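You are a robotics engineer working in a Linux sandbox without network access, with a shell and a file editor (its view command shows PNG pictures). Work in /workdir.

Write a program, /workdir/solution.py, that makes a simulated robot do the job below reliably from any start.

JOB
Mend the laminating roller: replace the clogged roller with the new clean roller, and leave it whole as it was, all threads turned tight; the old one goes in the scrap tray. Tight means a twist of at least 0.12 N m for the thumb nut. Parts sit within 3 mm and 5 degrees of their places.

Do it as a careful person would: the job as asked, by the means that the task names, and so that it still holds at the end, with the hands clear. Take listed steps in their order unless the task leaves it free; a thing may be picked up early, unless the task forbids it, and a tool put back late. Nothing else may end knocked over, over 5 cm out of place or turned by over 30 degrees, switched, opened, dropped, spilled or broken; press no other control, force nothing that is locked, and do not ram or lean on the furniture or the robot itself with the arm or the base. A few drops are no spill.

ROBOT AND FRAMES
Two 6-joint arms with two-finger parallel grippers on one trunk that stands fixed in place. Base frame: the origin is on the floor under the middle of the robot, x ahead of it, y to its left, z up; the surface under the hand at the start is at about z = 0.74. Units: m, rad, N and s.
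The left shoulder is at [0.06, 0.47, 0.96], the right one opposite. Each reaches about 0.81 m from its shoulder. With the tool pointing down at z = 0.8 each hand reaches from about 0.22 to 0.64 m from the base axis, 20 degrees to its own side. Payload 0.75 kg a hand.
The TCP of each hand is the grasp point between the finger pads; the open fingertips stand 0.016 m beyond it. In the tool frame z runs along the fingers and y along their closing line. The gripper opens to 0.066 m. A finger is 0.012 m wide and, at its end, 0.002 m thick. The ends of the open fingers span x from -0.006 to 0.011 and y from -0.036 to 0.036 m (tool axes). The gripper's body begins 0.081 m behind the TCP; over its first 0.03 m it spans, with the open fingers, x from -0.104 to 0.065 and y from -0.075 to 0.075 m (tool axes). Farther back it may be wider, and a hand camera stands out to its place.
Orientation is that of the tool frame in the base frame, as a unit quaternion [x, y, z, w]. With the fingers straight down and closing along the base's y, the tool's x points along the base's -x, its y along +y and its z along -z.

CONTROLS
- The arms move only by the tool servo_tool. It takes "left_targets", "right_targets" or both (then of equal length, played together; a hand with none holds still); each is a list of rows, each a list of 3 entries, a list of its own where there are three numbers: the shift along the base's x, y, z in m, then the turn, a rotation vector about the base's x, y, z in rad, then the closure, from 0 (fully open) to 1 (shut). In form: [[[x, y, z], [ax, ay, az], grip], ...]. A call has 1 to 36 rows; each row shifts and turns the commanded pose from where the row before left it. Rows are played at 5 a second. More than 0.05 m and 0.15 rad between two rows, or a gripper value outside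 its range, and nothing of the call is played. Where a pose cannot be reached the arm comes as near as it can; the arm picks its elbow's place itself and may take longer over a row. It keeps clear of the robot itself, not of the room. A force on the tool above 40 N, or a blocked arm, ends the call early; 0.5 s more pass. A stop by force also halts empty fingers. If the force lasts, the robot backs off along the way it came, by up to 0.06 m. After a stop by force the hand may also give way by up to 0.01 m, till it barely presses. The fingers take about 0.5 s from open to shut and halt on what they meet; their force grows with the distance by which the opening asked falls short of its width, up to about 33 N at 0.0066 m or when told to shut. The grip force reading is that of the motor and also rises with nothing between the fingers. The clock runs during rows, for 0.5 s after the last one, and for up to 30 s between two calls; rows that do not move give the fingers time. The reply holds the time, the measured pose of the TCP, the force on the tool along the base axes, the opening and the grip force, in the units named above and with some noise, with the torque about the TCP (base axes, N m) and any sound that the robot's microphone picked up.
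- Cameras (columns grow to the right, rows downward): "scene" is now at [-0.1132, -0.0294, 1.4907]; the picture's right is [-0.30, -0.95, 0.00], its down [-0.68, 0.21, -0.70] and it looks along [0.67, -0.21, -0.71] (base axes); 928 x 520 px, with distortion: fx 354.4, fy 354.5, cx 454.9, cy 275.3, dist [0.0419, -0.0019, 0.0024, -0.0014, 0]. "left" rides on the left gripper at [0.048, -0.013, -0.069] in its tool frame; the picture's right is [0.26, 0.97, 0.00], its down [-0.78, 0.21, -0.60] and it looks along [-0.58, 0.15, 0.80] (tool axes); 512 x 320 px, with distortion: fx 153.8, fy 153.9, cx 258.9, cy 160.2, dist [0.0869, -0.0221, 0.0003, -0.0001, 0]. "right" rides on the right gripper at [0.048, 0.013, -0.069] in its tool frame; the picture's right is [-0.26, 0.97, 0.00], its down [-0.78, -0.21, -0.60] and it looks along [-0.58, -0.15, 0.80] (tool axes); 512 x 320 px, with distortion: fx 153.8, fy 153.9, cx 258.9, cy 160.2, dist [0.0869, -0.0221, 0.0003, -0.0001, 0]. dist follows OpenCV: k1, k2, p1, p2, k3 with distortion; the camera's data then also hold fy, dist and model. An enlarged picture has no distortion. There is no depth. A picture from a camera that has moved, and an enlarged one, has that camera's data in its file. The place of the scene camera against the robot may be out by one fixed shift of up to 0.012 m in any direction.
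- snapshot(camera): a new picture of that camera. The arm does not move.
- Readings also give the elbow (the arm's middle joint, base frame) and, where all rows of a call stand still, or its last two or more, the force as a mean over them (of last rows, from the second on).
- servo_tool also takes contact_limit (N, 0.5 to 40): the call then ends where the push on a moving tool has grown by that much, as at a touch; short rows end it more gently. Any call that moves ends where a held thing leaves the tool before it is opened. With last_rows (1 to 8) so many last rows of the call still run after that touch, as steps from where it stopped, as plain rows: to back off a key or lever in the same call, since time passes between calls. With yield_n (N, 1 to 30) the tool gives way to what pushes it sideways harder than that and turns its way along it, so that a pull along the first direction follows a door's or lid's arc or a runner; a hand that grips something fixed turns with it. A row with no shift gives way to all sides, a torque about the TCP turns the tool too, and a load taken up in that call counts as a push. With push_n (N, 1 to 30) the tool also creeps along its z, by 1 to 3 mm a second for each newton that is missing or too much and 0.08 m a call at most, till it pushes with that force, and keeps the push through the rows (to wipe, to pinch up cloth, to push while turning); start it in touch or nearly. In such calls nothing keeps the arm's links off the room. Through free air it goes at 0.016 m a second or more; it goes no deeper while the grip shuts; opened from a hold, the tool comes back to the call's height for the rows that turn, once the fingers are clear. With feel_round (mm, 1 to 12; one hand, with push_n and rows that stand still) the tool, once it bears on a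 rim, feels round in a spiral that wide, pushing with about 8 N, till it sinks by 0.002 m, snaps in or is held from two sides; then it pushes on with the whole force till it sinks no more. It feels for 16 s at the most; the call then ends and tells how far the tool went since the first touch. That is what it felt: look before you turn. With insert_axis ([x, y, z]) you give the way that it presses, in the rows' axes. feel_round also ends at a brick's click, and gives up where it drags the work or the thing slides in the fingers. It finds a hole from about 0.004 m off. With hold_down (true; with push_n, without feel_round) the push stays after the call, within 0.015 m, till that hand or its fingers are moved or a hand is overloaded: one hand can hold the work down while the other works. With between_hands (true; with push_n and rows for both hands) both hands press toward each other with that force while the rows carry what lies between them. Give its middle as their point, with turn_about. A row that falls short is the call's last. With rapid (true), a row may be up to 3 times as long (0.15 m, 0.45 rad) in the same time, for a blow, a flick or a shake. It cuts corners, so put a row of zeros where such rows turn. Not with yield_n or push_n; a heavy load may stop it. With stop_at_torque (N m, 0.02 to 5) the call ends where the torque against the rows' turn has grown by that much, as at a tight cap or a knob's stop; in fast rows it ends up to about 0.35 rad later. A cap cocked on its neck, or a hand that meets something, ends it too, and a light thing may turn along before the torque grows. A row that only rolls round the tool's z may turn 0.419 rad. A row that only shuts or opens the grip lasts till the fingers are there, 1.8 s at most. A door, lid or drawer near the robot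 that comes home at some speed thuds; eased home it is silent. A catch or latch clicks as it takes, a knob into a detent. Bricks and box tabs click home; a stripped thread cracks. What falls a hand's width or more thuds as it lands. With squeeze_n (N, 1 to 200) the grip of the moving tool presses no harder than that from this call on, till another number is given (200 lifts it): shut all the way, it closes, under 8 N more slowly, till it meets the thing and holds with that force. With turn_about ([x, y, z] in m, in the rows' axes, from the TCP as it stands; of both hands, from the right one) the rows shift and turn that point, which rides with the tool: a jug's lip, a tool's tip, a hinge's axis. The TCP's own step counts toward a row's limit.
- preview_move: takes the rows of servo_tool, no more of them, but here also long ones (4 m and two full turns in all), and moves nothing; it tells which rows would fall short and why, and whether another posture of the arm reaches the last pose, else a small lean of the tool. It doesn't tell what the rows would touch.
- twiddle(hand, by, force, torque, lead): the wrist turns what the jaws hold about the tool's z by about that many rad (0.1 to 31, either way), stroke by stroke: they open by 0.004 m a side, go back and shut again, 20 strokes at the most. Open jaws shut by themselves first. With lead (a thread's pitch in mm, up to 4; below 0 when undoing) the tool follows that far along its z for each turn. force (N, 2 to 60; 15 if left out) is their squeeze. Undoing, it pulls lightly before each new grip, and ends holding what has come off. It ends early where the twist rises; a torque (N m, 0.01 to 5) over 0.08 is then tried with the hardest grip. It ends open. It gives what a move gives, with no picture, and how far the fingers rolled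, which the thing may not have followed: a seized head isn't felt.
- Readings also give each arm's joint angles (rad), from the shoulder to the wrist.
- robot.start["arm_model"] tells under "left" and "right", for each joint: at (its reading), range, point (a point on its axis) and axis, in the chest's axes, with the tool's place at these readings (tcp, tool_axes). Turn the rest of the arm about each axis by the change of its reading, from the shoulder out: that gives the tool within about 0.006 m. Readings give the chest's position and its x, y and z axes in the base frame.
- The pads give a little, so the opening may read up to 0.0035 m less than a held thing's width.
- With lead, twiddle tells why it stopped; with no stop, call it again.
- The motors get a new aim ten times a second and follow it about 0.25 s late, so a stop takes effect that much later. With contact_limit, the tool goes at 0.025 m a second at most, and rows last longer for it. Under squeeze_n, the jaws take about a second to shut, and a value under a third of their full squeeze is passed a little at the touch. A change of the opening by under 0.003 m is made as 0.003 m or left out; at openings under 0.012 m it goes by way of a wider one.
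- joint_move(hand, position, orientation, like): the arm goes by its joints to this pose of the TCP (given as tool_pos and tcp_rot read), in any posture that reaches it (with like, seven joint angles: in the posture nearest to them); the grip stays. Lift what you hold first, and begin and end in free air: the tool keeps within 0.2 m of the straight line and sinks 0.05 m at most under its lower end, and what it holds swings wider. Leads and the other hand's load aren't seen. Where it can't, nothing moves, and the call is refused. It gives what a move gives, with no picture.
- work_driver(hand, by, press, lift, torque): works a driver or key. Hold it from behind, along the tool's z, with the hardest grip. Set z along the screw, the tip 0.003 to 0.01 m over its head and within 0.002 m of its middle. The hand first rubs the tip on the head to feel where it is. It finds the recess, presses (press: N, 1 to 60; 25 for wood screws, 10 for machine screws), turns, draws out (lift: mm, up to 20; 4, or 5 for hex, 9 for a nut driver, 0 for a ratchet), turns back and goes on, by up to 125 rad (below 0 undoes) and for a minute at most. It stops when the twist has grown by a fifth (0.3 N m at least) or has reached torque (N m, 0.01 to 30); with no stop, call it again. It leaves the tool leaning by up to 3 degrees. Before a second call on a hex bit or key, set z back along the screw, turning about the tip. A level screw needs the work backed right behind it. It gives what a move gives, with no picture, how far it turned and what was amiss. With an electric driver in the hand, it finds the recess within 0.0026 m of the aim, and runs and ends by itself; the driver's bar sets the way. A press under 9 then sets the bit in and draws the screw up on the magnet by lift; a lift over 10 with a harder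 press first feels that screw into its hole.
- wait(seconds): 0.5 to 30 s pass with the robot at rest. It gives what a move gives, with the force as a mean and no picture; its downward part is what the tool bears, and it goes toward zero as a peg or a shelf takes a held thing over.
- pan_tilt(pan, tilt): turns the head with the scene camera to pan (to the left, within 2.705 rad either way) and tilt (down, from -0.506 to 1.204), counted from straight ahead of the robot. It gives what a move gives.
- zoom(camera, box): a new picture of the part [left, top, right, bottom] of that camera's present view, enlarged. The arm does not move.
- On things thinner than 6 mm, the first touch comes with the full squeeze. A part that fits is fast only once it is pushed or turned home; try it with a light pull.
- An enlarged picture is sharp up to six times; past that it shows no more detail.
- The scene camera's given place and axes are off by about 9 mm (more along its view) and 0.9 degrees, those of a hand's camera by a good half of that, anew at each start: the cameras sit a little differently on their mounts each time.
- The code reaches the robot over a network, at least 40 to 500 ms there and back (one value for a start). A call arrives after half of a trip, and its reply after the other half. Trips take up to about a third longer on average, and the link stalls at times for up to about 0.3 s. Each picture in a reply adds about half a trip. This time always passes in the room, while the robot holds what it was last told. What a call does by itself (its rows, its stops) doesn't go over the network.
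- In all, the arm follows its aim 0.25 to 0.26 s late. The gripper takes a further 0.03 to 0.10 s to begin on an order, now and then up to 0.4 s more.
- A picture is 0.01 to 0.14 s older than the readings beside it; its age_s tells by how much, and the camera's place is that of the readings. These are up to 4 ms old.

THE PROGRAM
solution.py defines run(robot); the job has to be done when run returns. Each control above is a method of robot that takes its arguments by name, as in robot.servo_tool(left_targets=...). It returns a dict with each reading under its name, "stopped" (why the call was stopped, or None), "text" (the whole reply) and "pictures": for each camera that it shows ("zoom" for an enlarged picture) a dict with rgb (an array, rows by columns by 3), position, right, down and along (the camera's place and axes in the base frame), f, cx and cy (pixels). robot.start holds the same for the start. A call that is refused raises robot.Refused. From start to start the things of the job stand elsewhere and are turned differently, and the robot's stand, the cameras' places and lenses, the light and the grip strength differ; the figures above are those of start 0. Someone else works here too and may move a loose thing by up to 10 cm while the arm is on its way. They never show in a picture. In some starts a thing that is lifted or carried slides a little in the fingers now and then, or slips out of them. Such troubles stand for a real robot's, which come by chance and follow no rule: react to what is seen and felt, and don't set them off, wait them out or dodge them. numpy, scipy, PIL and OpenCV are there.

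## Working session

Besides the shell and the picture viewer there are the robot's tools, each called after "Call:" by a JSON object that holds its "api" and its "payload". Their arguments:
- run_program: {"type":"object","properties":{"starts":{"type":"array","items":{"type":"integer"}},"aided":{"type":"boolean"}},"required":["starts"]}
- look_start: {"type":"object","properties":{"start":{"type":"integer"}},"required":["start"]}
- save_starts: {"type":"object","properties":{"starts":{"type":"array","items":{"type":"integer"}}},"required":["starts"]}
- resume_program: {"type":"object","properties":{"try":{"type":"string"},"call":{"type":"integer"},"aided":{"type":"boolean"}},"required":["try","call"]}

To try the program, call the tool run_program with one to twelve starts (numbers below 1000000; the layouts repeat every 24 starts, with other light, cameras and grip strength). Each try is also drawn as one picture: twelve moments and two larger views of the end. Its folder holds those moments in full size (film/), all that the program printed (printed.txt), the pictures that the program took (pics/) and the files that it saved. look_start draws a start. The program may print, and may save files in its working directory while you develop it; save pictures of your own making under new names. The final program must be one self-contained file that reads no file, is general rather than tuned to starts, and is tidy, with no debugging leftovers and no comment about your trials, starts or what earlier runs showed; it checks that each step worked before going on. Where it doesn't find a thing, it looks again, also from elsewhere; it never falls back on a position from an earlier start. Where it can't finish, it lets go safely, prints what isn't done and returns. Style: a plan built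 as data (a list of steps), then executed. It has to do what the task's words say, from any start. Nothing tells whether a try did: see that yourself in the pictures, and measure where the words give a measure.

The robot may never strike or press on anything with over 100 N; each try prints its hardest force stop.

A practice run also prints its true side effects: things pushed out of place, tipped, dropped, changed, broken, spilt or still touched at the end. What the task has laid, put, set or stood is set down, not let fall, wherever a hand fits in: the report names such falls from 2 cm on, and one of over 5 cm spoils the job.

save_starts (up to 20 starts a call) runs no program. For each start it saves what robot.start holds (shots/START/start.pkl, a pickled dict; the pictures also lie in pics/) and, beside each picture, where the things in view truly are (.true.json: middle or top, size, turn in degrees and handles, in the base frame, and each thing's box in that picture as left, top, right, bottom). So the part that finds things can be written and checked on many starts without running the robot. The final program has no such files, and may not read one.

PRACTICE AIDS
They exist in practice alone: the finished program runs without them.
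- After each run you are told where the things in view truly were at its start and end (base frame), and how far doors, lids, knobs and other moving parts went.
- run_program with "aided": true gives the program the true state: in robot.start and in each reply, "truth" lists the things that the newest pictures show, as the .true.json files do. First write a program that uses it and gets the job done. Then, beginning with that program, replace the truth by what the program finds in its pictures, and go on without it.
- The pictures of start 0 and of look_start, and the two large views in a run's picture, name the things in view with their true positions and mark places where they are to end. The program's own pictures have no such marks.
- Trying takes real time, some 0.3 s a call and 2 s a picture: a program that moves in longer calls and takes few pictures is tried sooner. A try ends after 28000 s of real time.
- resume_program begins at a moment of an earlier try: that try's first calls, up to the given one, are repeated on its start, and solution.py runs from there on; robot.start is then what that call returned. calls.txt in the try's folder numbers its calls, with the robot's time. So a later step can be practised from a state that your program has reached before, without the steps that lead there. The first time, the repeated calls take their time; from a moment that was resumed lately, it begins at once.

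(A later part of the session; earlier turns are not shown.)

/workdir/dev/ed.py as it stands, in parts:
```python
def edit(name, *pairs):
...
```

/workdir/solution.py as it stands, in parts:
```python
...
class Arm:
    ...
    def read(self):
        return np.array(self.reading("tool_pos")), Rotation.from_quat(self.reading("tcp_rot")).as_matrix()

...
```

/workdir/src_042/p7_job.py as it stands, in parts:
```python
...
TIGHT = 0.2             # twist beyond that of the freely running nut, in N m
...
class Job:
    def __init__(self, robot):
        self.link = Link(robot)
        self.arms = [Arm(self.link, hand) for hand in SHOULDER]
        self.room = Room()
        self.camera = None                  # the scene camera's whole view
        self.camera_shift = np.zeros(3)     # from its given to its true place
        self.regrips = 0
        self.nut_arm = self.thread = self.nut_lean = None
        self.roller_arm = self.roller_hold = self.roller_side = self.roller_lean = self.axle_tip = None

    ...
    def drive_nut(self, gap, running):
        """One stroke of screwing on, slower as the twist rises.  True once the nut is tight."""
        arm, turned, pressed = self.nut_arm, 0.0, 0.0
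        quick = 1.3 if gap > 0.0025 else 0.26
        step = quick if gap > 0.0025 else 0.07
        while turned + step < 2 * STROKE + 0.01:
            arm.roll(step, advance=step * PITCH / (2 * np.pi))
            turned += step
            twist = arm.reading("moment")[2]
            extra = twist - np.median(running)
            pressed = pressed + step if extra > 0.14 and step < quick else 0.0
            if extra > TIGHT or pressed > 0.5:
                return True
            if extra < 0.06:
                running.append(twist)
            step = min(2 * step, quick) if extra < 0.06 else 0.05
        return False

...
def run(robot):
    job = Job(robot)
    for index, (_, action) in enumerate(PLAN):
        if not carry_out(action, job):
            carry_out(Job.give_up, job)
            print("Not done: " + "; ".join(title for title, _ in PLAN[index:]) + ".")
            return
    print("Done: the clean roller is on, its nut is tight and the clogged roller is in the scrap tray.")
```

Call:
{"api": "run_program", "payload": {"starts": [156,157,158,159,160,161,162,163,164,165,166,167]}}

```text
start 156: the program ran to its end; ended at 784 s after 439 calls; force stops 0; side effects: none; picture: runs/043_start156/film.png
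truly, at the start (base frame, m): clean roller middle [0.506, 0.054, 0.777], turned 70.0 degrees; thumb nut middle [0.425, 0.07, 0.853], turned -90.0 degrees; clogged roller middle [0.425, 0.07, 0.807], turned -90.0 degrees; scrap top [0.35, 0.19, 0.744], turned -90.0 degrees; scrap tray middle [0.35, 0.19, 0.756], turned -90.0 degrees; roller stand middle [0.515, 0.19, 0.755], turned -90.0 degrees; silicone cup middle [0.305, -0.39, 0.77], turned -90.0 degrees
truly, at the end (base frame, m): clean roller middle [0.425, 0.07, 0.807], turned 114.0 degrees; thumb nut middle [0.425, 0.07, 0.853], turned -71.0 degrees; clogged roller middle [0.355, 0.193, 0.781], turned 5.0 degrees; scrap top [0.351, 0.19, 0.744], turned -90.0 degrees; vacuum gauge middle [0.303, -0.535, 0.776], turned -90.0 degrees; silicone cup middle [0.305, -0.39, 0.77], turned -90.0 degrees; rag middle [0.569, 0.699, 0.963], its own corners [[0.404, 0.868, 0.964], [0.401, 0.545, 0.963], [0.724, 0.536, 0.964], [0.727, 0.86, 0.963]], 100% lying open; vacuum pot middle [0.46, -0.56, 0.782], turned -90.0 degrees; top tool chest drawer middle [0.469, 0.75, 0.872], slid to 0.0 (shut 0.0, open 0.375); fittings board middle [0.303, -0.62, 0.749], turned -90.0 degrees; gasket middle [0.465, -0.355, 0.749], turned -90.0 degrees
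truly, parts that move: top tool chest drawer slides from 0 (shut) to 375 (open) mm: 0 at the start, 0 to 0 on the way, 0 at the end
  fed clean roller hops 1 foot-tip [ 1.  -0.7 -7.5]
  fed thumb nut hops 2 foot-tip [-2.   1.1 -6.7]
DONE calls 439 sim 784 real 1457

start 157: the program ran to its end; ended at 609 s after 441 calls; force stops 0; side effects: none; picture: runs/043_start157/film.png
truly, at the start (base frame, m): clean roller middle [0.541, 0.012, 0.777], turned 169.0 degrees; thumb nut middle [0.425, -0.03, 0.853], turned -90.0 degrees; clogged roller middle [0.425, -0.03, 0.807], turned -90.0 degrees; scrap top [0.35, 0.09, 0.744], turned -90.0 degrees; scrap tray middle [0.35, 0.09, 0.756], turned -90.0 degrees; roller stand middle [0.515, 0.09, 0.755], turned -90.0 degrees
truly, at the end (base frame, m): clean roller middle [0.425, -0.03, 0.807], turned 166.0 degrees; thumb nut middle [0.425, -0.03, 0.853], turned 162.0 degrees; clogged roller middle [0.35, 0.086, 0.781], turned -46.0 degrees; scrap top [0.351, 0.089, 0.744], turned -90.0 degrees; rag middle [0.569, 0.599, 0.963], its own corners [[0.404, 0.768, 0.964], [0.401, 0.445, 0.963], [0.724, 0.436, 0.964], [0.727, 0.76, 0.963]], 100% lying open; top tool chest drawer middle [0.469, 0.65, 0.872], slid to 0.0 (shut 0.0, open 0.375); silicone cup middle [0.305, -0.49, 0.77], turned -90.0 degrees; vacuum gauge middle [0.303, -0.635, 0.776], turned -90.0 degrees; gasket middle [0.465, -0.455, 0.749], turned -90.0 degrees; second tool chest drawer middle [0.469, 0.65, 0.779], slid to 0.0 (shut 0.0, open 0.375); vacuum pot middle [0.46, -0.66, 0.782], turned -90.0 degrees
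truly, parts that move: top tool chest drawer slides from 0 (shut) to 375 (open) mm: 0 at the start, 0 to 0 on the way, 0 at the end; second tool chest drawer slides from 0 (shut) to 375 (open) mm: 0 at the start, 0 to 0 on the way, 0 at the end
  fed clean roller hops 1 foot-tip [-0.1 -0.5 -6.2]
  fed thumb nut hops 1 foot-tip [-1.4 -0.6 -8.6]
DONE calls 441 sim 609 real 1213

start 158: the program ran to its end; ended at 708 s after 449 calls; force stops 0; side effects: none; picture: runs/043_start158/film.png
truly, at the start (base frame, m): clean roller middle [0.516, 0.091, 0.777], turned 88.0 degrees; thumb nut middle [0.425, 0.07, 0.853], turned -90.0 degrees; clogged roller middle [0.425, 0.07, 0.807], turned -90.0 degrees; scrap top [0.35, 0.19, 0.744], turned -90.0 degrees; scrap tray middle [0.35, 0.19, 0.756], turned -90.0 degrees; roller stand middle [0.515, 0.19, 0.755], turned -90.0 degrees; silicone cup middle [0.305, -0.39, 0.77], turned -90.0 degrees
truly, at the end (base frame, m): clean roller middle [0.425, 0.07, 0.807], turned 119.0 degrees; thumb nut middle [0.425, 0.07, 0.853], turned 146.0 degrees; clogged roller middle [0.358, 0.192, 0.781], turned 50.0 degrees; scrap top [0.35, 0.19, 0.744], turned -90.0 degrees; vacuum gauge middle [0.303, -0.535, 0.776], turned -90.0 degrees; silicone cup middle [0.305, -0.39, 0.77], turned -90.0 degrees; rag middle [0.569, 0.699, 0.963], its own corners [[0.404, 0.868, 0.964], [0.401, 0.545, 0.963], [0.724, 0.536, 0.964], [0.727, 0.86, 0.963]], 100% lying open; vacuum pot middle [0.46, -0.56, 0.782], turned -90.0 degrees; top tool chest drawer middle [0.469, 0.75, 0.872], slid to 0.0 (shut 0.0, open 0.375); fittings board middle [0.303, -0.62, 0.749], turned -90.0 degrees; gasket middle [0.465, -0.355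, 0.749], turned -90.0 degrees
truly, parts that move: top tool chest drawer slides from 0 (shut) to 375 (open) mm: 0 at the start, 0 to 0 on the way, 0 at the end
TROUBLE in scrap_old_roller call 176 : the clogged roller slipped out of the fingers
TROUBLE in scrap_old_roller call 197 : the clogged roller slipped out of the fingers
  fed clean roller hops 1 foot-tip [ 0.6  0.1 -6.2]
  fed thumb nut hops 1 foot-tip [-1.   0.2 -7.7]
DONE calls 449 sim 708 real 1447

start 159: the program ran to its end; ended at 851 s after 485 calls; force stops 0; side effects: none; picture: runs/043_start159/film.png
truly, at the start (base frame, m): clean roller middle [0.309, -0.167, 0.777], turned 165.0 degrees; thumb nut middle [0.475, -0.08, 0.853], turned -90.0 degrees; clogged roller middle [0.475, -0.08, 0.807], turned -90.0 degrees; scrap top [0.443, 0.044, 0.744], turned -95.0 degrees; scrap tray middle [0.443, 0.044, 0.756], turned -95.0 degrees; silicone cup middle [0.355, -0.54, 0.77], turned -90.0 degrees; roller stand middle [0.565, 0.04, 0.755], turned -90.0 degrees
truly, at the end (base frame, m): clean roller middle [0.475, -0.08, 0.807], turned -71.0 degrees; thumb nut middle [0.475, -0.08, 0.853], turned 141.0 degrees; clogged roller middle [0.447, 0.042, 0.781], turned -146.0 degrees; scrap top [0.443, 0.044, 0.744], turned -95.0 degrees; top tool chest drawer middle [0.519, 0.6, 0.872], slid to 0.0 (shut 0.0, open 0.375); rag middle [0.619, 0.549, 0.963], its own corners [[0.454, 0.718, 0.964], [0.451, 0.395, 0.963], [0.774, 0.386, 0.964], [0.777, 0.71, 0.963]], 100% lying open; silicone cup middle [0.355, -0.54, 0.77], turned -90.0 degrees; vacuum gauge middle [0.353, -0.685, 0.776], turned -90.0 degrees; second tool chest drawer middle [0.519, 0.6, 0.779],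 slid to 0.0 (shut 0.0, open 0.375); gasket middle [0.515, -0.505, 0.749], turned -90.0 degrees
truly, parts that move: top tool chest drawer slides from 0 (shut) to 375 (open) mm: 0 at the start, 0 to 0 on the way, 0 at the end; second tool chest drawer slides from 0 (shut) to 375 (open) mm: 0 at the start, 0 to 0 on the way, 0 at the end
  fed clean roller hops 1 foot-tip [ 0.8  1.1 -6.3]
  fed thumb nut hops 5 foot-tip [-1.3 -1.2 -8.2]
DONE calls 485 sim 850 real 1701

start 160: the program ran to its end; ended at 732 s after 442 calls; force stops 0; side effects: none; picture: runs/043_start160/film.png
truly, at the start (base frame, m): clean roller middle [0.297, -0.064, 0.777], turned -69.0 degrees; thumb nut middle [0.425, -0.08, 0.853], turned -90.0 degrees; clogged roller middle [0.425, -0.08, 0.807], turned -90.0 degrees; scrap top [0.35, 0.04, 0.744], turned -90.0 degrees; scrap tray middle [0.35, 0.04, 0.756], turned -90.0 degrees; roller leaflet middle [0.698, -0.139, 0.873], turned -92.0 degrees; gasket middle [0.465, -0.505, 0.749], turned -90.0 degrees; roller stand middle [0.515, 0.04, 0.755], turned -90.0 degrees; silicone cup middle [0.305, -0.54, 0.77], turned -90.0 degrees
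truly, at the end (base frame, m): clean roller middle [0.425, -0.08, 0.807], turned -44.0 degrees; thumb nut middle [0.425, -0.08, 0.853], turned -157.0 degrees; clogged roller middle [0.352, 0.038, 0.781], turned 180.0 degrees; scrap top [0.35, 0.039, 0.744], turned -90.0 degrees; rag middle [0.569, 0.549, 0.963], its own corners [[0.403, 0.718, 0.964], [0.401, 0.395, 0.963], [0.724, 0.386, 0.964], [0.726, 0.71, 0.963]], 100% lying open; top tool chest drawer middle [0.469, 0.6, 0.872], slid to 0.0 (shut 0.0, open 0.375); silicone cup middle [0.305, -0.54, 0.77], turned -90.0 degrees; second tool chest drawer middle [0.469, 0.6, 0.779], slid to 0.0 (shut 0.0, open 0.375); gasket middle [0.465, -0.505, 0.749], turned -90.0 degrees; vacuum gauge middle [0.303, -0.685, 0.776], turned -90.0 degrees; vacuum pot middle [0.46, -0.71, 0.782], turned -90.0 degrees
truly, parts that move: top tool chest drawer slides from 0 (shut) to 375 (open) mm: 0 at the start, 0 to 0 on the way, 0 at the end; second tool chest drawer slides from 0 (shut) to 375 (open) mm: 0 at the start, 0 to 0 on the way, 0 at the end
  fed clean roller hops 1 foot-tip [ 0.5 -0.1 -9.8]
  fed thumb nut hops 1 foot-tip [-2.2 -2.  -5.4]
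DONE calls 442 sim 731 real 1389

start 161: the program ran to its end; ended at 958 s after 539 calls; force stops 0; side effects: none; picture: runs/043_start161/film.png
truly, at the start (base frame, m): clean roller middle [0.305, -0.056, 0.777], turned -62.0 degrees; thumb nut middle [0.425, 0.02, 0.853], turned -90.0 degrees; clogged roller middle [0.425, 0.02, 0.807], turned -90.0 degrees; scrap top [0.35, 0.14, 0.744], turned -90.0 degrees; scrap tray middle [0.35, 0.14, 0.756], turned -90.0 degrees; silicone cup middle [0.305, -0.44, 0.77], turned -90.0 degrees; gasket middle [0.465, -0.405, 0.749], turned -90.0 degrees; roller stand middle [0.515, 0.14, 0.755], turned -90.0 degrees; roller leaflet middle [0.701, 0.026, 0.873], turned -92.0 degrees
truly, at the end (base frame, m): clean roller middle [0.425, 0.02, 0.807], turned -74.0 degrees; thumb nut middle [0.425, 0.02, 0.853], turned 55.0 degrees; clogged roller middle [0.36, 0.139, 0.781], turned -33.0 degrees; scrap top [0.35, 0.14, 0.744], turned -90.0 degrees; rag middle [0.569, 0.649, 0.963], its own corners [[0.403, 0.818, 0.964], [0.401, 0.495, 0.963], [0.724, 0.486, 0.964], [0.726, 0.81, 0.963]], 100% lying open; vacuum gauge middle [0.303, -0.585, 0.776], turned -90.0 degrees; silicone cup middle [0.305, -0.44, 0.77], turned -90.0 degrees; top tool chest drawer middle [0.469, 0.7, 0.872], slid to 0.0 (shut 0.0, open 0.375); gasket middle [0.465, -0.405, 0.749], turned -90.0 degrees; vacuum pot middle [0.46, -0.61, 0.782], turned -90.0 degrees; fittings board middle [0.303, -0.67, 0.749], turned -90.0 degrees; second tool chest drawer middle [0.469, 0.7, 0.779], slid to 0.0 (shut 0.0, open 0.375)
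truly, parts that move: top tool chest drawer slides from 0 (shut) to 375 (open) mm: 0 at the start, 0 to 0 on the way, 0 at the end; second tool chest drawer slides from 0 (shut) to 375 (open) mm: 0 at the start, 0 to 0 on the way, 0 at the end
  fed clean roller hops 1 foot-tip [ 0.1 -0.9 -9. ]
TROUBLE in screw_nut_on call 243 : the thumb nut slipped out of the fingers
  fed thumb nut hops 1 foot-tip [-1.5  0.3 -4.8]
DONE calls 539 sim 958 real 1697

start 162: the program ran to its end; ended at 644 s after 465 calls; force stops 0; side effects: none; picture: runs/043_start162/film.png
truly, at the start (base frame, m): clean roller middle [0.629, 0.111, 0.777], turned 140.0 degrees; thumb nut middle [0.475, -0.08, 0.853], turned -90.0 degrees; clogged roller middle [0.475, -0.08, 0.807], turned -90.0 degrees; scrap top [0.4, 0.04, 0.744], turned -90.0 degrees; scrap tray middle [0.4, 0.04, 0.756], turned -90.0 degrees; roller stand middle [0.565, 0.04, 0.755], turned -90.0 degrees; silicone cup middle [0.355, -0.54, 0.77], turned -90.0 degrees; roller leaflet middle [0.762, -0.111, 0.873], turned -90.0 degrees; gasket middle [0.515, -0.505, 0.749], turned -90.0 degrees
truly, at the end (base frame, m): clean roller middle [0.475, -0.081, 0.807], turned 59.0 degrees; thumb nut middle [0.475, -0.08, 0.853], turned 170.0 degrees; clogged roller middle [0.403, 0.047, 0.781], turned -11.0 degrees; scrap top [0.4, 0.04, 0.744], turned -90.0 degrees; top tool chest drawer middle [0.519, 0.6, 0.872], slid to 0.0 (shut 0.0, open 0.375); rag middle [0.619, 0.549, 0.963], its own corners [[0.454, 0.718, 0.964], [0.451, 0.395, 0.963], [0.774, 0.386, 0.964], [0.777, 0.71, 0.963]], 100% lying open; silicone cup middle [0.355, -0.54, 0.77], turned -90.0 degrees; vacuum gauge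 middle [0.353, -0.685, 0.776], turned -90.0 degrees; second tool chest drawer middle [0.519, 0.6, 0.779], slid to 0.0 (shut 0.0, open 0.375); gasket middle [0.515, -0.505, 0.749], turned -90.0 degrees
truly, parts that move: top tool chest drawer slides from 0 (shut) to 375 (open) mm: 0 at the start, 0 to 0 on the way, 0 at the end; second tool chest drawer slides from 0 (shut) to 375 (open) mm: 0 at the start, 0 to 0 on the way, 0 at the end
  fed clean roller hops 1 foot-tip [  0.6   0.4 -10.2]
TROUBLE in screw_nut_on call 233 : the thumb nut is not where it was
  fed thumb nut hops 1 foot-tip [-1.4 -1.2 -8.5]
DONE calls 465 sim 644 real 1364

start 163: the program ran to its end; ended at 558 s after 383 calls; force stops 0; side effects: none; picture: runs/043_start163/film.png
truly, at the start (base frame, m): clean roller middle [0.495, -0.071, 0.777], turned -8.0 degrees; thumb nut middle [0.475, -0.13, 0.853], turned -90.0 degrees; clogged roller middle [0.475, -0.13, 0.807], turned -90.0 degrees; scrap top [0.4, -0.01, 0.744], turned -90.0 degrees; scrap tray middle [0.4, -0.01, 0.756], turned -90.0 degrees; roller stand middle [0.565, -0.01, 0.755], turned -90.0 degrees; gasket middle [0.515, -0.555, 0.749], turned -90.0 degrees; silicone cup middle [0.355, -0.59, 0.77], turned -90.0 degrees; roller leaflet middle [0.752, -0.232, 0.873], turned -88.0 degrees
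truly, at the end (base frame, m): clean roller middle [0.475, -0.13, 0.807], turned 108.0 degrees; thumb nut middle [0.475, -0.13, 0.853], turned 135.0 degrees; clogged roller middle [0.403, -0.004, 0.781], turned -135.0 degrees; scrap top [0.4, -0.01, 0.744], turned -90.0 degrees; top tool chest drawer middle [0.519, 0.55, 0.872], slid to 0.0 (shut 0.0, open 0.375); rag middle [0.619, 0.499, 0.963], its own corners [[0.453, 0.668, 0.964], [0.451, 0.345, 0.963], [0.774, 0.336, 0.964], [0.776, 0.66, 0.963]], 100% lying open; silicone cup middle [0.355, -0.59, 0.77], turned -90.0 degrees; second tool chest drawer middle [0.519, 0.55, 0.779], slid to 0.0 (shut 0.0, open 0.375); gasket middle [0.515, -0.555, 0.749], turned -90.0 degrees; vacuum gauge middle [0.353, -0.735, 0.776], turned -90.0 degrees
truly, parts that move: top tool chest drawer slides from 0 (shut) to 375 (open) mm: 0 at the start, 0 to 0 on the way, 0 at the end; second tool chest drawer slides from 0 (shut) to 375 (open) mm: 0 at the start, 0 to 0 on the way, 0 at the end
  fed clean roller hops 1 foot-tip [ 0.9  0.1 -7.3]
  fed thumb nut hops 1 foot-tip [ 0.7 -1.1 -6.6]
DONE calls 383 sim 558 real 1158

start 164: the program ran to its end; ended at 726 s after 403 calls; force stops 0; side effects: none; picture: runs/043_start164/film.png
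truly, at the start (base frame, m): clean roller middle [0.563, 0.256, 0.777], turned -131.0 degrees; thumb nut middle [0.425, 0.07, 0.853], turned -90.0 degrees; clogged roller middle [0.425, 0.07, 0.807], turned -90.0 degrees; scrap top [0.543, 0.054, 0.744], turned -167.0 degrees; roller stand middle [0.515, 0.19, 0.755], turned -90.0 degrees; scrap tray middle [0.543, 0.054, 0.756], turned -167.0 degrees; silicone cup middle [0.305, -0.39, 0.77], turned -90.0 degrees; gasket middle [0.465, -0.355, 0.749], turned -90.0 degrees; roller leaflet middle [0.729, 0.04, 0.873], turned -90.0 degrees
truly, at the end (base frame, m): clean roller middle [0.425, 0.07, 0.807], turned 116.0 degrees; thumb nut middle [0.425, 0.07, 0.853], turned 141.0 degrees; clogged roller middle [0.55, 0.055, 0.781], turned -89.0 degrees; scrap top [0.543, 0.054, 0.744], turned -167.0 degrees; vacuum gauge middle [0.303, -0.535, 0.776], turned -90.0 degrees; silicone cup middle [0.305, -0.39, 0.77], turned -90.0 degrees; rag middle [0.569, 0.699, 0.963], its own corners [[0.404, 0.868, 0.964], [0.401, 0.545, 0.963], [0.724, 0.536, 0.964], [0.727, 0.86, 0.963]], 100% lying open; vacuum pot middle [0.46, -0.56, 0.782], turned -90.0 degrees; top tool chest drawer middle [0.469, 0.75, 0.872], slid to 0.0 (shut 0.0, open 0.375); fittings board middle [0.303, -0.62, 0.749], turned -90.0 degrees; gasket middle [0.465, -0.355, 0.749], turned -90.0 degrees
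truly, parts that move: top tool chest drawer slides from 0 (shut) to 375 (open) mm: 0 at the start, 0 to 0 on the way, 0 at the end
  fed clean roller hops 1 foot-tip [ 1.   0.2 -7.1]
TROUBLE in screw_nut_on call 220 : the thumb nut is not where it was
  fed thumb nut hops 1 foot-tip [-1.1 -0.6 -5.7]
DONE calls 403 sim 725 real 1447

start 165: the program ran to its end; ended at 747 s after 439 calls; force stops 0; side effects: none; picture: runs/043_start165/film.png
truly, at the start (base frame, m): clean roller middle [0.516, 0.1, 0.777], turned 91.0 degrees; thumb nut middle [0.425, 0.07, 0.853], turned -90.0 degrees; clogged roller middle [0.425, 0.07, 0.807], turned -90.0 degrees; scrap top [0.35, 0.19, 0.744], turned -90.0 degrees; scrap tray middle [0.35, 0.19, 0.756], turned -90.0 degrees; roller stand middle [0.515, 0.19, 0.755], turned -90.0 degrees; silicone cup middle [0.305, -0.39, 0.77], turned -90.0 degrees; gasket middle [0.465, -0.355, 0.749], turned -90.0 degrees; roller leaflet middle [0.708, -0.022, 0.873], turned -95.0 degrees
truly, at the end (base frame, m): clean roller middle [0.425, 0.069, 0.807], turned 58.0 degrees; thumb nut middle [0.425, 0.07, 0.853], turned 143.0 degrees; clogged roller middle [0.35, 0.179, 0.781], turned 29.0 degrees; scrap top [0.35, 0.19, 0.744], turned -90.0 degrees; vacuum gauge middle [0.303, -0.535, 0.776], turned -90.0 degrees; silicone cup middle [0.305, -0.39, 0.77], turned -90.0 degrees; rag middle [0.569, 0.699, 0.963], its own corners [[0.404, 0.868, 0.964], [0.401, 0.545, 0.963], [0.724, 0.536, 0.964], [0.727, 0.86, 0.963]], 100% lying open; vacuum pot middle [0.46, -0.56, 0.782], turned -90.0 degrees; top tool chest drawer middle [0.469, 0.75, 0.872], slid to 0.0 (shut 0.0, open 0.375); fittings board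 middle [0.303, -0.62, 0.749], turned -90.0 degrees; gasket middle [0.465, -0.355, 0.749], turned -90.0 degrees
truly, parts that move: top tool chest drawer slides from 0 (shut) to 375 (open) mm: 0 at the start, 0 to 0 on the way, 0 at the end
TROUBLE in put_clean_roller_on call 172 : the clean roller slipped out of the fingers
  fed clean roller hops 1 foot-tip [ 1.6 -1.7 -6.6]
  fed thumb nut hops 1 foot-tip [-1.1 -0.2 -3.2]
DONE calls 439 sim 747 real 1413

start 166: the program ran to its end; ended at 890 s after 524 calls; force stops 0; side effects: none; picture: runs/043_start166/film.png
truly, at the start (base frame, m): clean roller middle [0.56, 0.055, 0.777], turned -114.0 degrees; thumb nut middle [0.525, -0.13, 0.853], turned -90.0 degrees; clogged roller middle [0.525, -0.13, 0.807], turned -90.0 degrees; scrap top [0.45, -0.01, 0.744], turned -90.0 degrees; scrap tray middle [0.45, -0.01, 0.756], turned -90.0 degrees
truly, at the end (base frame, m): clean roller middle [0.525, -0.13, 0.807], turned -100.0 degrees; thumb nut middle [0.525, -0.13, 0.853], turned 123.0 degrees; clogged roller middle [0.453, -0.001, 0.781], turned -138.0 degrees; scrap top [0.45, -0.01, 0.744], turned -90.0 degrees; top tool chest drawer middle [0.569, 0.55, 0.872], slid to 0.0 (shut 0.0, open 0.375); silicone cup middle [0.405, -0.59, 0.77], turned -90.0 degrees; rag middle [0.669, 0.499, 0.963], its own corners [[0.503, 0.668, 0.964], [0.501, 0.345, 0.963], [0.824, 0.336, 0.964], [0.826, 0.66, 0.963]], 100% lying open; second tool chest drawer middle [0.569, 0.55, 0.779], slid to 0.0 (shut 0.0, open 0.375); vacuum gauge middle [0.403, -0.735, 0.776], turned -90.0 degrees; gasket middle [0.565, -0.555, 0.749], turned -90.0 degrees
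truly, parts that move: top tool chest drawer slides from 0 (shut) to 375 (open) mm: 0 at the start, 0 to 0 on the way, 0 at the end; second tool chest drawer slides from 0 (shut) to 375 (open) mm: 0 at the start, 0 to 0 on the way, 0 at the end
  fed clean roller hops 1 foot-tip [ 1.   0.1 -9.7]
  fed thumb nut hops 1 foot-tip [-1.3 -0.3 -4.9]
DONE calls 524 sim 889 real 1603

start 167: the program ran to its end; ended at 708 s after 435 calls; force stops 0; side effects: none; picture: runs/043_start167/film.png
truly, at the start (base frame, m): clean roller middle [0.452, 0.106, 0.777], turned -157.0 degrees; thumb nut middle [0.425, -0.03, 0.853], turned -90.0 degrees; clogged roller middle [0.425, -0.03, 0.807], turned -90.0 degrees; scrap top [0.35, 0.09, 0.744], turned -90.0 degrees; scrap tray middle [0.35, 0.09, 0.756], turned -90.0 degrees; roller stand middle [0.515, 0.09, 0.755], turned -90.0 degrees; roller leaflet middle [0.692, -0.065, 0.873], turned -81.0 degrees
truly, at the end (base frame, m): clean roller middle [0.425, -0.03, 0.807], turned -59.0 degrees; thumb nut middle [0.425, -0.03, 0.853], turned 168.0 degrees; clogged roller middle [0.357, 0.088, 0.781], turned -48.0 degrees; scrap top [0.35, 0.09, 0.744], turned -90.0 degrees; rag middle [0.569, 0.599, 0.963], its own corners [[0.404, 0.768, 0.964], [0.401, 0.445, 0.963], [0.724, 0.436, 0.964], [0.727, 0.76, 0.963]], 100% lying open; top tool chest drawer middle [0.469, 0.65, 0.872], slid to 0.0 (shut 0.0, open 0.375); silicone cup middle [0.305, -0.49, 0.77], turned -90.0 degrees; vacuum gauge middle [0.303, -0.635, 0.776], turned -90.0 degrees; gasket middle [0.465, -0.455, 0.749], turned -90.0 degrees; second tool chest drawer middle [0.469, 0.65, 0.779], slid to 0.0 (shut 0.0, open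 0.375); vacuum pot middle [0.46, -0.66, 0.782], turned -90.0 degrees
truly, parts that move: top tool chest drawer slides from 0 (shut) to 375 (open) mm: 0 at the start, 0 to 0 on the way, 0 at the end; second tool chest drawer slides from 0 (shut) to 375 (open) mm: 0 at the start, 0 to 0 on the way, 0 at the end
TROUBLE in take_nut_off call 116 : the thumb nut slipped out of the fingers
  fed clean roller hops 1 foot-tip [ 0.7 -0.4 -7.9]
  fed thumb nut hops 1 foot-tip [-1.2 -0.2 -8.9]
DONE calls 435 sim 707 real 1365
```

```bash
cd /workdir; rm -rf src_043; cp -r src src_043; cat dev/tight.py; python dev/tight.py 043; for d in runs/043_*; do echo $d $(grep -h '  calib' $d/log.txt | awk '{print $2,$3}' | tr '\n' ' '); done
```

```text
import sys,re,glob
for run in sorted(sum((glob.glob('runs/'+a+'*') for a in sys.argv[1:]),[])):
    try: L=open(run+'/log.txt').read().split('#### step 6')
    except: continue
    if len(L)<2: continue
    off=len(re.findall(r'unscrew/roll',L[0])); strokes=[[]]
    for l in L[1].split('\n'):
        m=re.search(r'drive_nut/roll.*Mz (\S+)',l)
        if m: strokes[-1].append(round(float(m[1])*100))
        elif strokes[-1]: strokes.append([])
    strokes=[s for s in strokes if s]
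    print(run[5:],'off',off,'on',len(strokes),'|',*strokes[-2][-13:],'(%d)|'%len(strokes[-2]),*strokes[-1][-22:],'(%d)'%len(strokes[-1]))
043_start156 off 8 on 8 | 7 9 7 4 13 14 16 14 21 27 27 27 28 (27)| 21 28 (2)
043_start157 off 8 on 8 | 8 9 8 9 9 7 8 22 24 29 (10)| 26 20 21 21 26 32 (6)
043_start158 off 8 on 8 | 5 7 8 5 10 9 8 10 23 27 (10)| 28 (1)
043_start159 off 8 on 8 | 8 6 7 9 11 8 8 4 21 21 24 29 (12)| 27 39 (2)
043_start160 off 8 on 9 | 7 13 14 9 21 18 23 22 24 25 36 (11)| 30 (1)
043_start161 off 8 on 9 | 8 7 9 9 21 29 (6)| 26 27 29 (3)
043_start162 off 8 on 8 | 6 11 9 14 20 27 21 13 15 24 24 27 29 (15)| 16 32 (2)
043_start163 off 8 on 8 | 9 9 7 11 12 31 (6)| 25 31 (2)
043_start164 off 8 on 8 | 12 7 9 8 23 24 29 26 30 (9)| 26 33 (2)
043_start165 off 8 on 8 | 7 10 8 6 7 19 14 22 19 24 25 26 30 (19)| 25 39 (2)
043_start166 off 8 on 8 | 9 10 10 7 11 11 17 14 19 20 25 23 30 (13)| 18 18 15 21 28 26 24 35 (8)
043_start167 off 8 on 8 | 7 5 5 3 3 15 19 22 23 21 26 27 29 (14)| 26 23 20 9 31 (5)
runs/043_start156 left 0.00 left 0.94
runs/043_start157 right 0.97 left 0.87 left 0.97
runs/043_start158 left 0.78 left 0.78 left 0.83 left 0.83 left 0.83 left 0.83
runs/043_start159 right 0.94
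runs/043_start160 right 0.98 left 0.90
runs/043_start161 left 0.70 left 0.87 left 0.88 left 0.93 right 0.94
runs/043_start162 right 0.98 left 0.97
runs/043_start163 right 0.98
runs/043_start164 left 0.92
runs/043_start165 left 0.96
runs/043_start166 right 0.94 left 0.98
runs/043_start167 right 0.98 left 0.00 left 0.91
```

View /workdir/runs/043_start158/film.png

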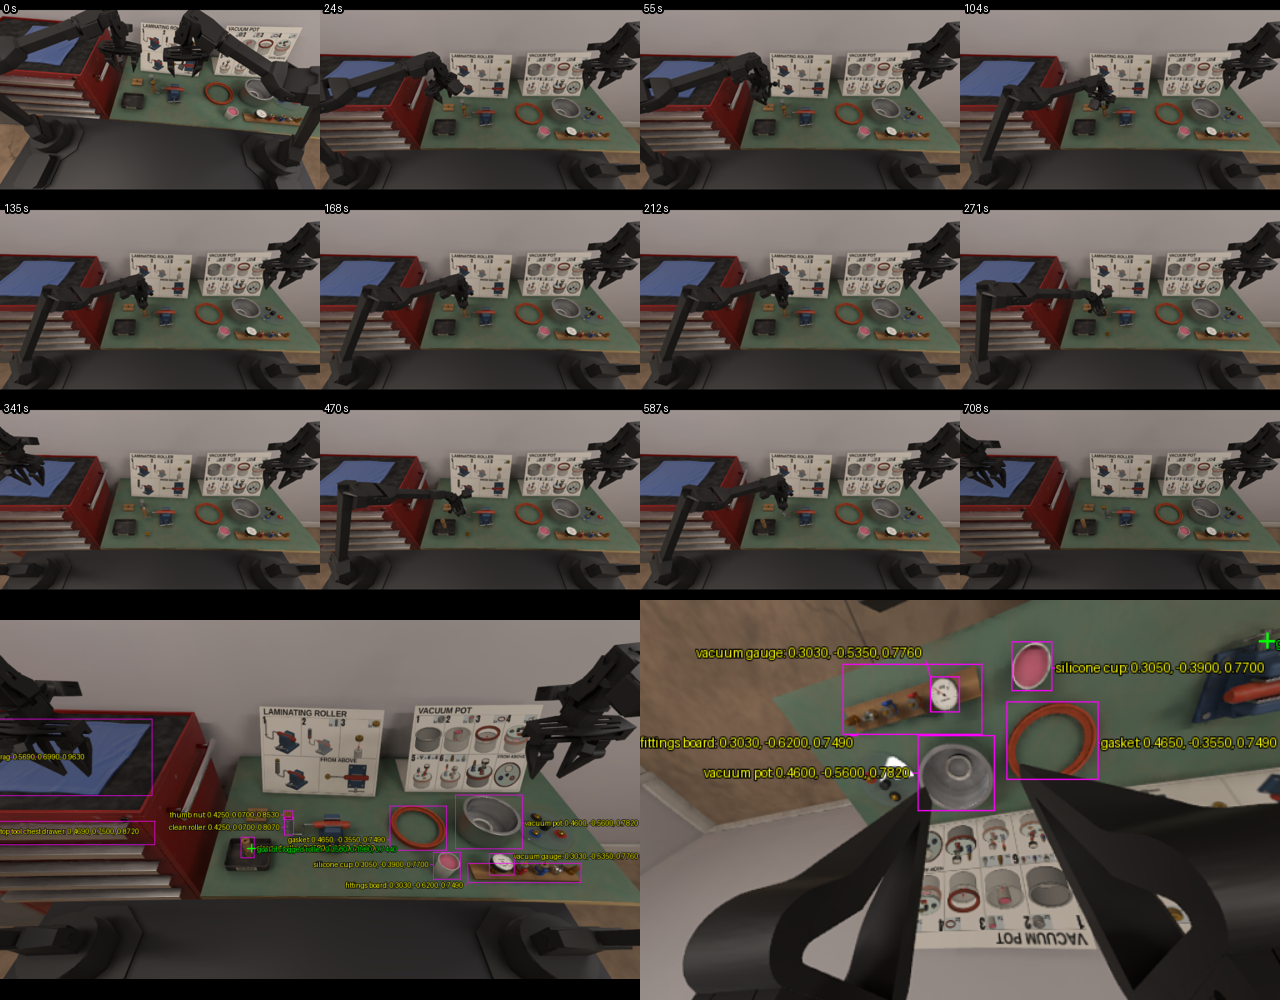

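```bash
cd /workdir; python - <<'E'
exec(open('dev/ed.py').read())
edit('p7_job.py',
 ("""        self.regrips = 0
""","""        self.regrips = 0
        self.twist = 0.0                    # what the nut was last tightened with
"""),
 ("""            if extra > TIGHT or pressed > 0.5:
                return True
""","""            if extra > TIGHT or pressed > 0.5:
                self.twist = extra
                return True
"""),
 ("""    print("Done: the clean roller is on, its nut is tight and the clogged roller is in the scrap tray.")""",
  """    print(f"Done: the clean roller is on, its nut tightened with {job.twist:.2f} N m; the old one is in the tray.")"""))
E
./build.sh clean; awk 'length>120' solution.py; wc solution.py; cat src/p2_view.py; echo ------; grep -n -i -E 'debug|trial|pickle|open\(|truth|start [0-9]|run [0-9]|TODO|import ' solution.py; grep -n 'print(' solution.py
```

```text
 1947 11167 92142 solution.py
# ------------------------------------------------------------------- pictures

# Mean and spread of log(R/G), log(G/B) and log brightness, each less the bench's.
COLOURS = {
    "bench": ((0.00, 0.00, -0.10), (0.055, 0.030, 0.25)),
    "brass": ((0.43, 0.74, -0.15), (0.090, 0.220, 0.40)),
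    "resin": ((0.40, 0.20, -0.05), (0.085, 0.120, 0.33)),
    "steel": ((0.13, -0.14, 0.00), (0.045, 0.040, 0.28)),
    "paper": ((0.15, -0.15, 0.60), (0.030, 0.030, 0.10)),
    "tray": ((0.20, -0.17, -0.58), (0.045, 0.050, 0.16)),
    "red": ((0.88, 0.03, -0.10), (0.170, 0.100, 0.35)),
    "blue": ((-0.10, -0.42, -0.40), (0.070, 0.090, 0.35)),
}


def log_colour(rgb, blur):
    r, g, b = cv2.split(np.log(cv2.GaussianBlur(rgb.astype(np.float32), (0, 0), blur) + 8))
    return cv2.merge([r - g, g - b, (r + g + b) / 3])


def bench_colour(rgb):
    """The colour of the green bench in this camera, which sets its white balance."""
    pixels = log_colour(rgb, 1.5).reshape(-1, 3)
    green = pixels[(pixels[:, 1] - pixels[:, 0] > 0.16) & (pixels[:, 0] < 0.02) & (pixels[:, 1] > 0.04)]
    if len(green) < 0.03 * len(pixels):
        raise Trouble("the bench is not in view")
    return np.median(green, 0)


def cylinder(part, length, radius=RADIUS):
    """Corners of a cylinder that hangs from the part's top."""
    u, v = across(part.axis)
    angles = np.linspace(0, 2 * np.pi, 20, endpoint=False)[:, None]
    ring = part.top + radius * (np.cos(angles) * u + np.sin(angles) * v)
    return np.vstack([ring, ring - length * part.axis])


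def block(middle, yaw, size):
    """Corners of a box that stands on the bench."""
    corners = grid([-0.5, 0.5], [-0.5, 0.5], [0, 1]) * size
    return at_height(middle, TABLE) + corners @ turn_z(yaw).T


class View:
    """An undistorted picture with the place and axes of its camera."""

    def __init__(self, picture, place, axes, bench=None):
        self.rgb, self.f = picture["rgb"], picture["f"]
        self.centre = np.array([picture["cx"], picture["cy"]])
        self.place, self.axes, self.bench = place, axes, bench
        self.hidden = np.zeros(self.rgb.shape[:2], np.uint8)
        self.classes = None
        self.soften(1.0)

    def soften(self, blur, vivid=0):
        """Prepare the image for finding edges; vivid stresses colour over shading."""
        image = cv2.GaussianBlur(np.sqrt(self.rgb.astype(np.float32) / 255 + 0.01), (0, 0), blur)
        self.image = (image + vivid * (image - image.mean(2, keepdims=True))) * blur

    def project(self, points):
        d = (np.asarray(points) - self.place) @ self.axes.T
        return self.centre + self.f * d[..., :2] / np.maximum(d[..., 2:], 0.005)

    def ray(self, pixel):
        return unit(np.r_[(pixel - self.centre) / self.f, 1] @ self.axes)

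    def on_level(self, pixel, z):
        ray = self.ray(pixel)
        return self.place + ray * (z - self.place[2]) / ray[2]

    def scale(self, point):
        """Pixels to the metre at this point."""
        return self.f / ((point - self.place) @ self.axes[2])

    def shows(self, pixels):
        size = np.array(self.rgb.shape[1::-1])
        inside = np.all((pixels > 3) & (pixels < size - 4), -1)
        return inside & (self.sample(self.hidden, pixels) == 0)

    def hide(self, points, margin=0):
        hull = cv2.convexHull(np.clip(self.project(points), -2e4, 2e4).astype(np.int32))
        cv2.fillConvexPoly(self.hidden, hull, 1)
        cv2.polylines(self.hidden, [hull], True, 1, max(1, int(2 * margin)))

    @staticmethod
    def sample(image, pixels):
        flat = pixels.reshape(len(pixels), -1, 2).astype(np.float32)
        values = cv2.remap(image, flat, None, cv2.INTER_LINEAR, borderMode=cv2.BORDER_REPLICATE)
        return values.reshape(pixels.shape[:-1] + image.shape[2:])

    def evidence(self, *colours, unsure=()):
        """Per pixel: 1 where it has one of these colours, -1 where another, 0 where hidden or unsure."""
        if self.classes is None:
            colour = log_colour(self.rgb, 1.5) - self.bench
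            weights = {name: np.exp(-0.5 * (((colour - np.float32(mean)) / np.float32(spread)) ** 2).sum(2))
                       for name, (mean, spread) in COLOURS.items()}
            weights["other"] = np.full(self.hidden.shape, 1e-3, np.float32)
            total = sum(weights.values())
            self.classes = {name: weight / total for name, weight in weights.items()}
        share = sum(self.classes[name] for name in 2 * colours + unsure)
        return ((share - 1) * (self.hidden == 0)).astype(np.float32)

    def ribs(self, scale):
        """Per pixel: 1 where it is ribbed like a roller at this scale, -1 where smooth, 0 where hidden."""
        grey = cv2.GaussianBlur(np.sqrt(self.rgb.mean(2, dtype=np.float32) / 255 + 0.01), (0, 0), 1)
        slope = np.hypot(*np.gradient(grey))
        least = 3.5 * np.percentile(slope, 30) + 0.001
        for operation, size in ((cv2.MORPH_CLOSE, 0.003), (cv2.MORPH_OPEN, 0.006), (cv2.MORPH_ERODE, 0.0015)):
            disc = cv2.getStructuringElement(cv2.MORPH_ELLIPSE, (int(size * scale) | 1,) * 2)
            slope = cv2.morphologyEx(slope, operation, disc)
        return (np.clip(1.5 * np.log(slope / least + 1e-3), -1, 1) * (self.hidden == 0)).astype(np.float32)

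    def match(self, evidence, solid, reach, mirror=None):
        """Slide a convex solid's outline over the evidence; give its best score and shift in pixels.

        Of the solid's face that is a mirror, nothing is expected.
        """
        pixels = self.project(solid)
        rim = int(np.clip(0.005 * self.scale(solid.mean(0)), 4, 40))
        corner = np.floor(pixels.min(0)) - rim
        size = np.ceil(pixels.max(0) - corner).astype(int) + rim + 1
        if size.max() > 1500:
            return -1.0, np.zeros(2)

        def hull(points):
            return cv2.convexHull(np.round((self.project(points) - corner) * 16).astype(np.int32))

        inside = cv2.fillConvexPoly(np.zeros(size[::-1], np.float32), hull(solid), 1, shift=4)
        around = cv2.polylines(inside.copy(), [hull(solid)], True, 1, 2 * rim, shift=4) - inside
        template = 0.65 * inside / inside.sum() - 0.35 * around / around.sum()
        if mirror is not None:
            cv2.fillConvexPoly(template, hull(mirror), 0, shift=4)
        window = cv2.warpAffine(evidence, np.c_[np.eye(2), reach - corner], tuple(map(int, size + 2 * reach)))
        scores = cv2.matchTemplate(window, template, cv2.TM_CCORR)
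        _, best, _, where = cv2.minMaxLoc(scores)
        return best, np.array(where) - reach

    def edges(self, pixels, normals, reach, keep=3):
        """The strongest edges across an outline: their offsets along the normals, and their strengths."""
        steps, along = np.arange(-reach - 2, reach + 3.0), np.arange(-3, 4.0)
        tangents = np.c_[-normals[:, 1], normals[:, 0]]
        patch = (pixels[:, None, None] + steps[None, :, None, None] * normals[:, None, None]
                 + along[None, None, :, None] * tangents[:, None, None])
        profile = self.sample(self.image, patch).mean(2)
        slope = norm(profile[:, 2:] - profile[:, :-2], axis=2)
        before, here, after = slope[:, :-2], slope[:, 1:-1], slope[:, 2:]
        peaks = np.where((here >= before) & (here > after), here, 0)
        offsets = steps[2:-2] + np.clip(0.5 * (before - after) / np.minimum(before - 2 * here + after, -1e-9), -1, 1)
        order = np.argsort(-peaks, 1)[:, :keep]
        return np.take_along_axis(offsets, order, 1), np.take_along_axis(peaks, order, 1)

    def normals(self, points, tangents):
        pixels = self.project(points)
        d = self.project(points + 1e-4 * tangents) - pixels
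        d /= norm(d, axis=1, keepdims=True) + 1e-12
        return pixels, np.c_[d[:, 1], -d[:, 0]]


------
7:from collections import namedtuple
8:from itertools import islice, product
10:import cv2
11:import numpy as np
12:from numpy.linalg import norm
13:from scipy.ndimage import map_coordinates
14:from scipy.spatial.transform import Rotation
1926:        print(f"Trouble: {trouble}.")
1945:            print("Not done: " + "; ".join(title for title, _ in PLAN[index:]) + ".")
1947:    print(f"Done: the clean roller is on, its nut tightened with {job.twist:.2f} N m; the old one is in the tray.")
```

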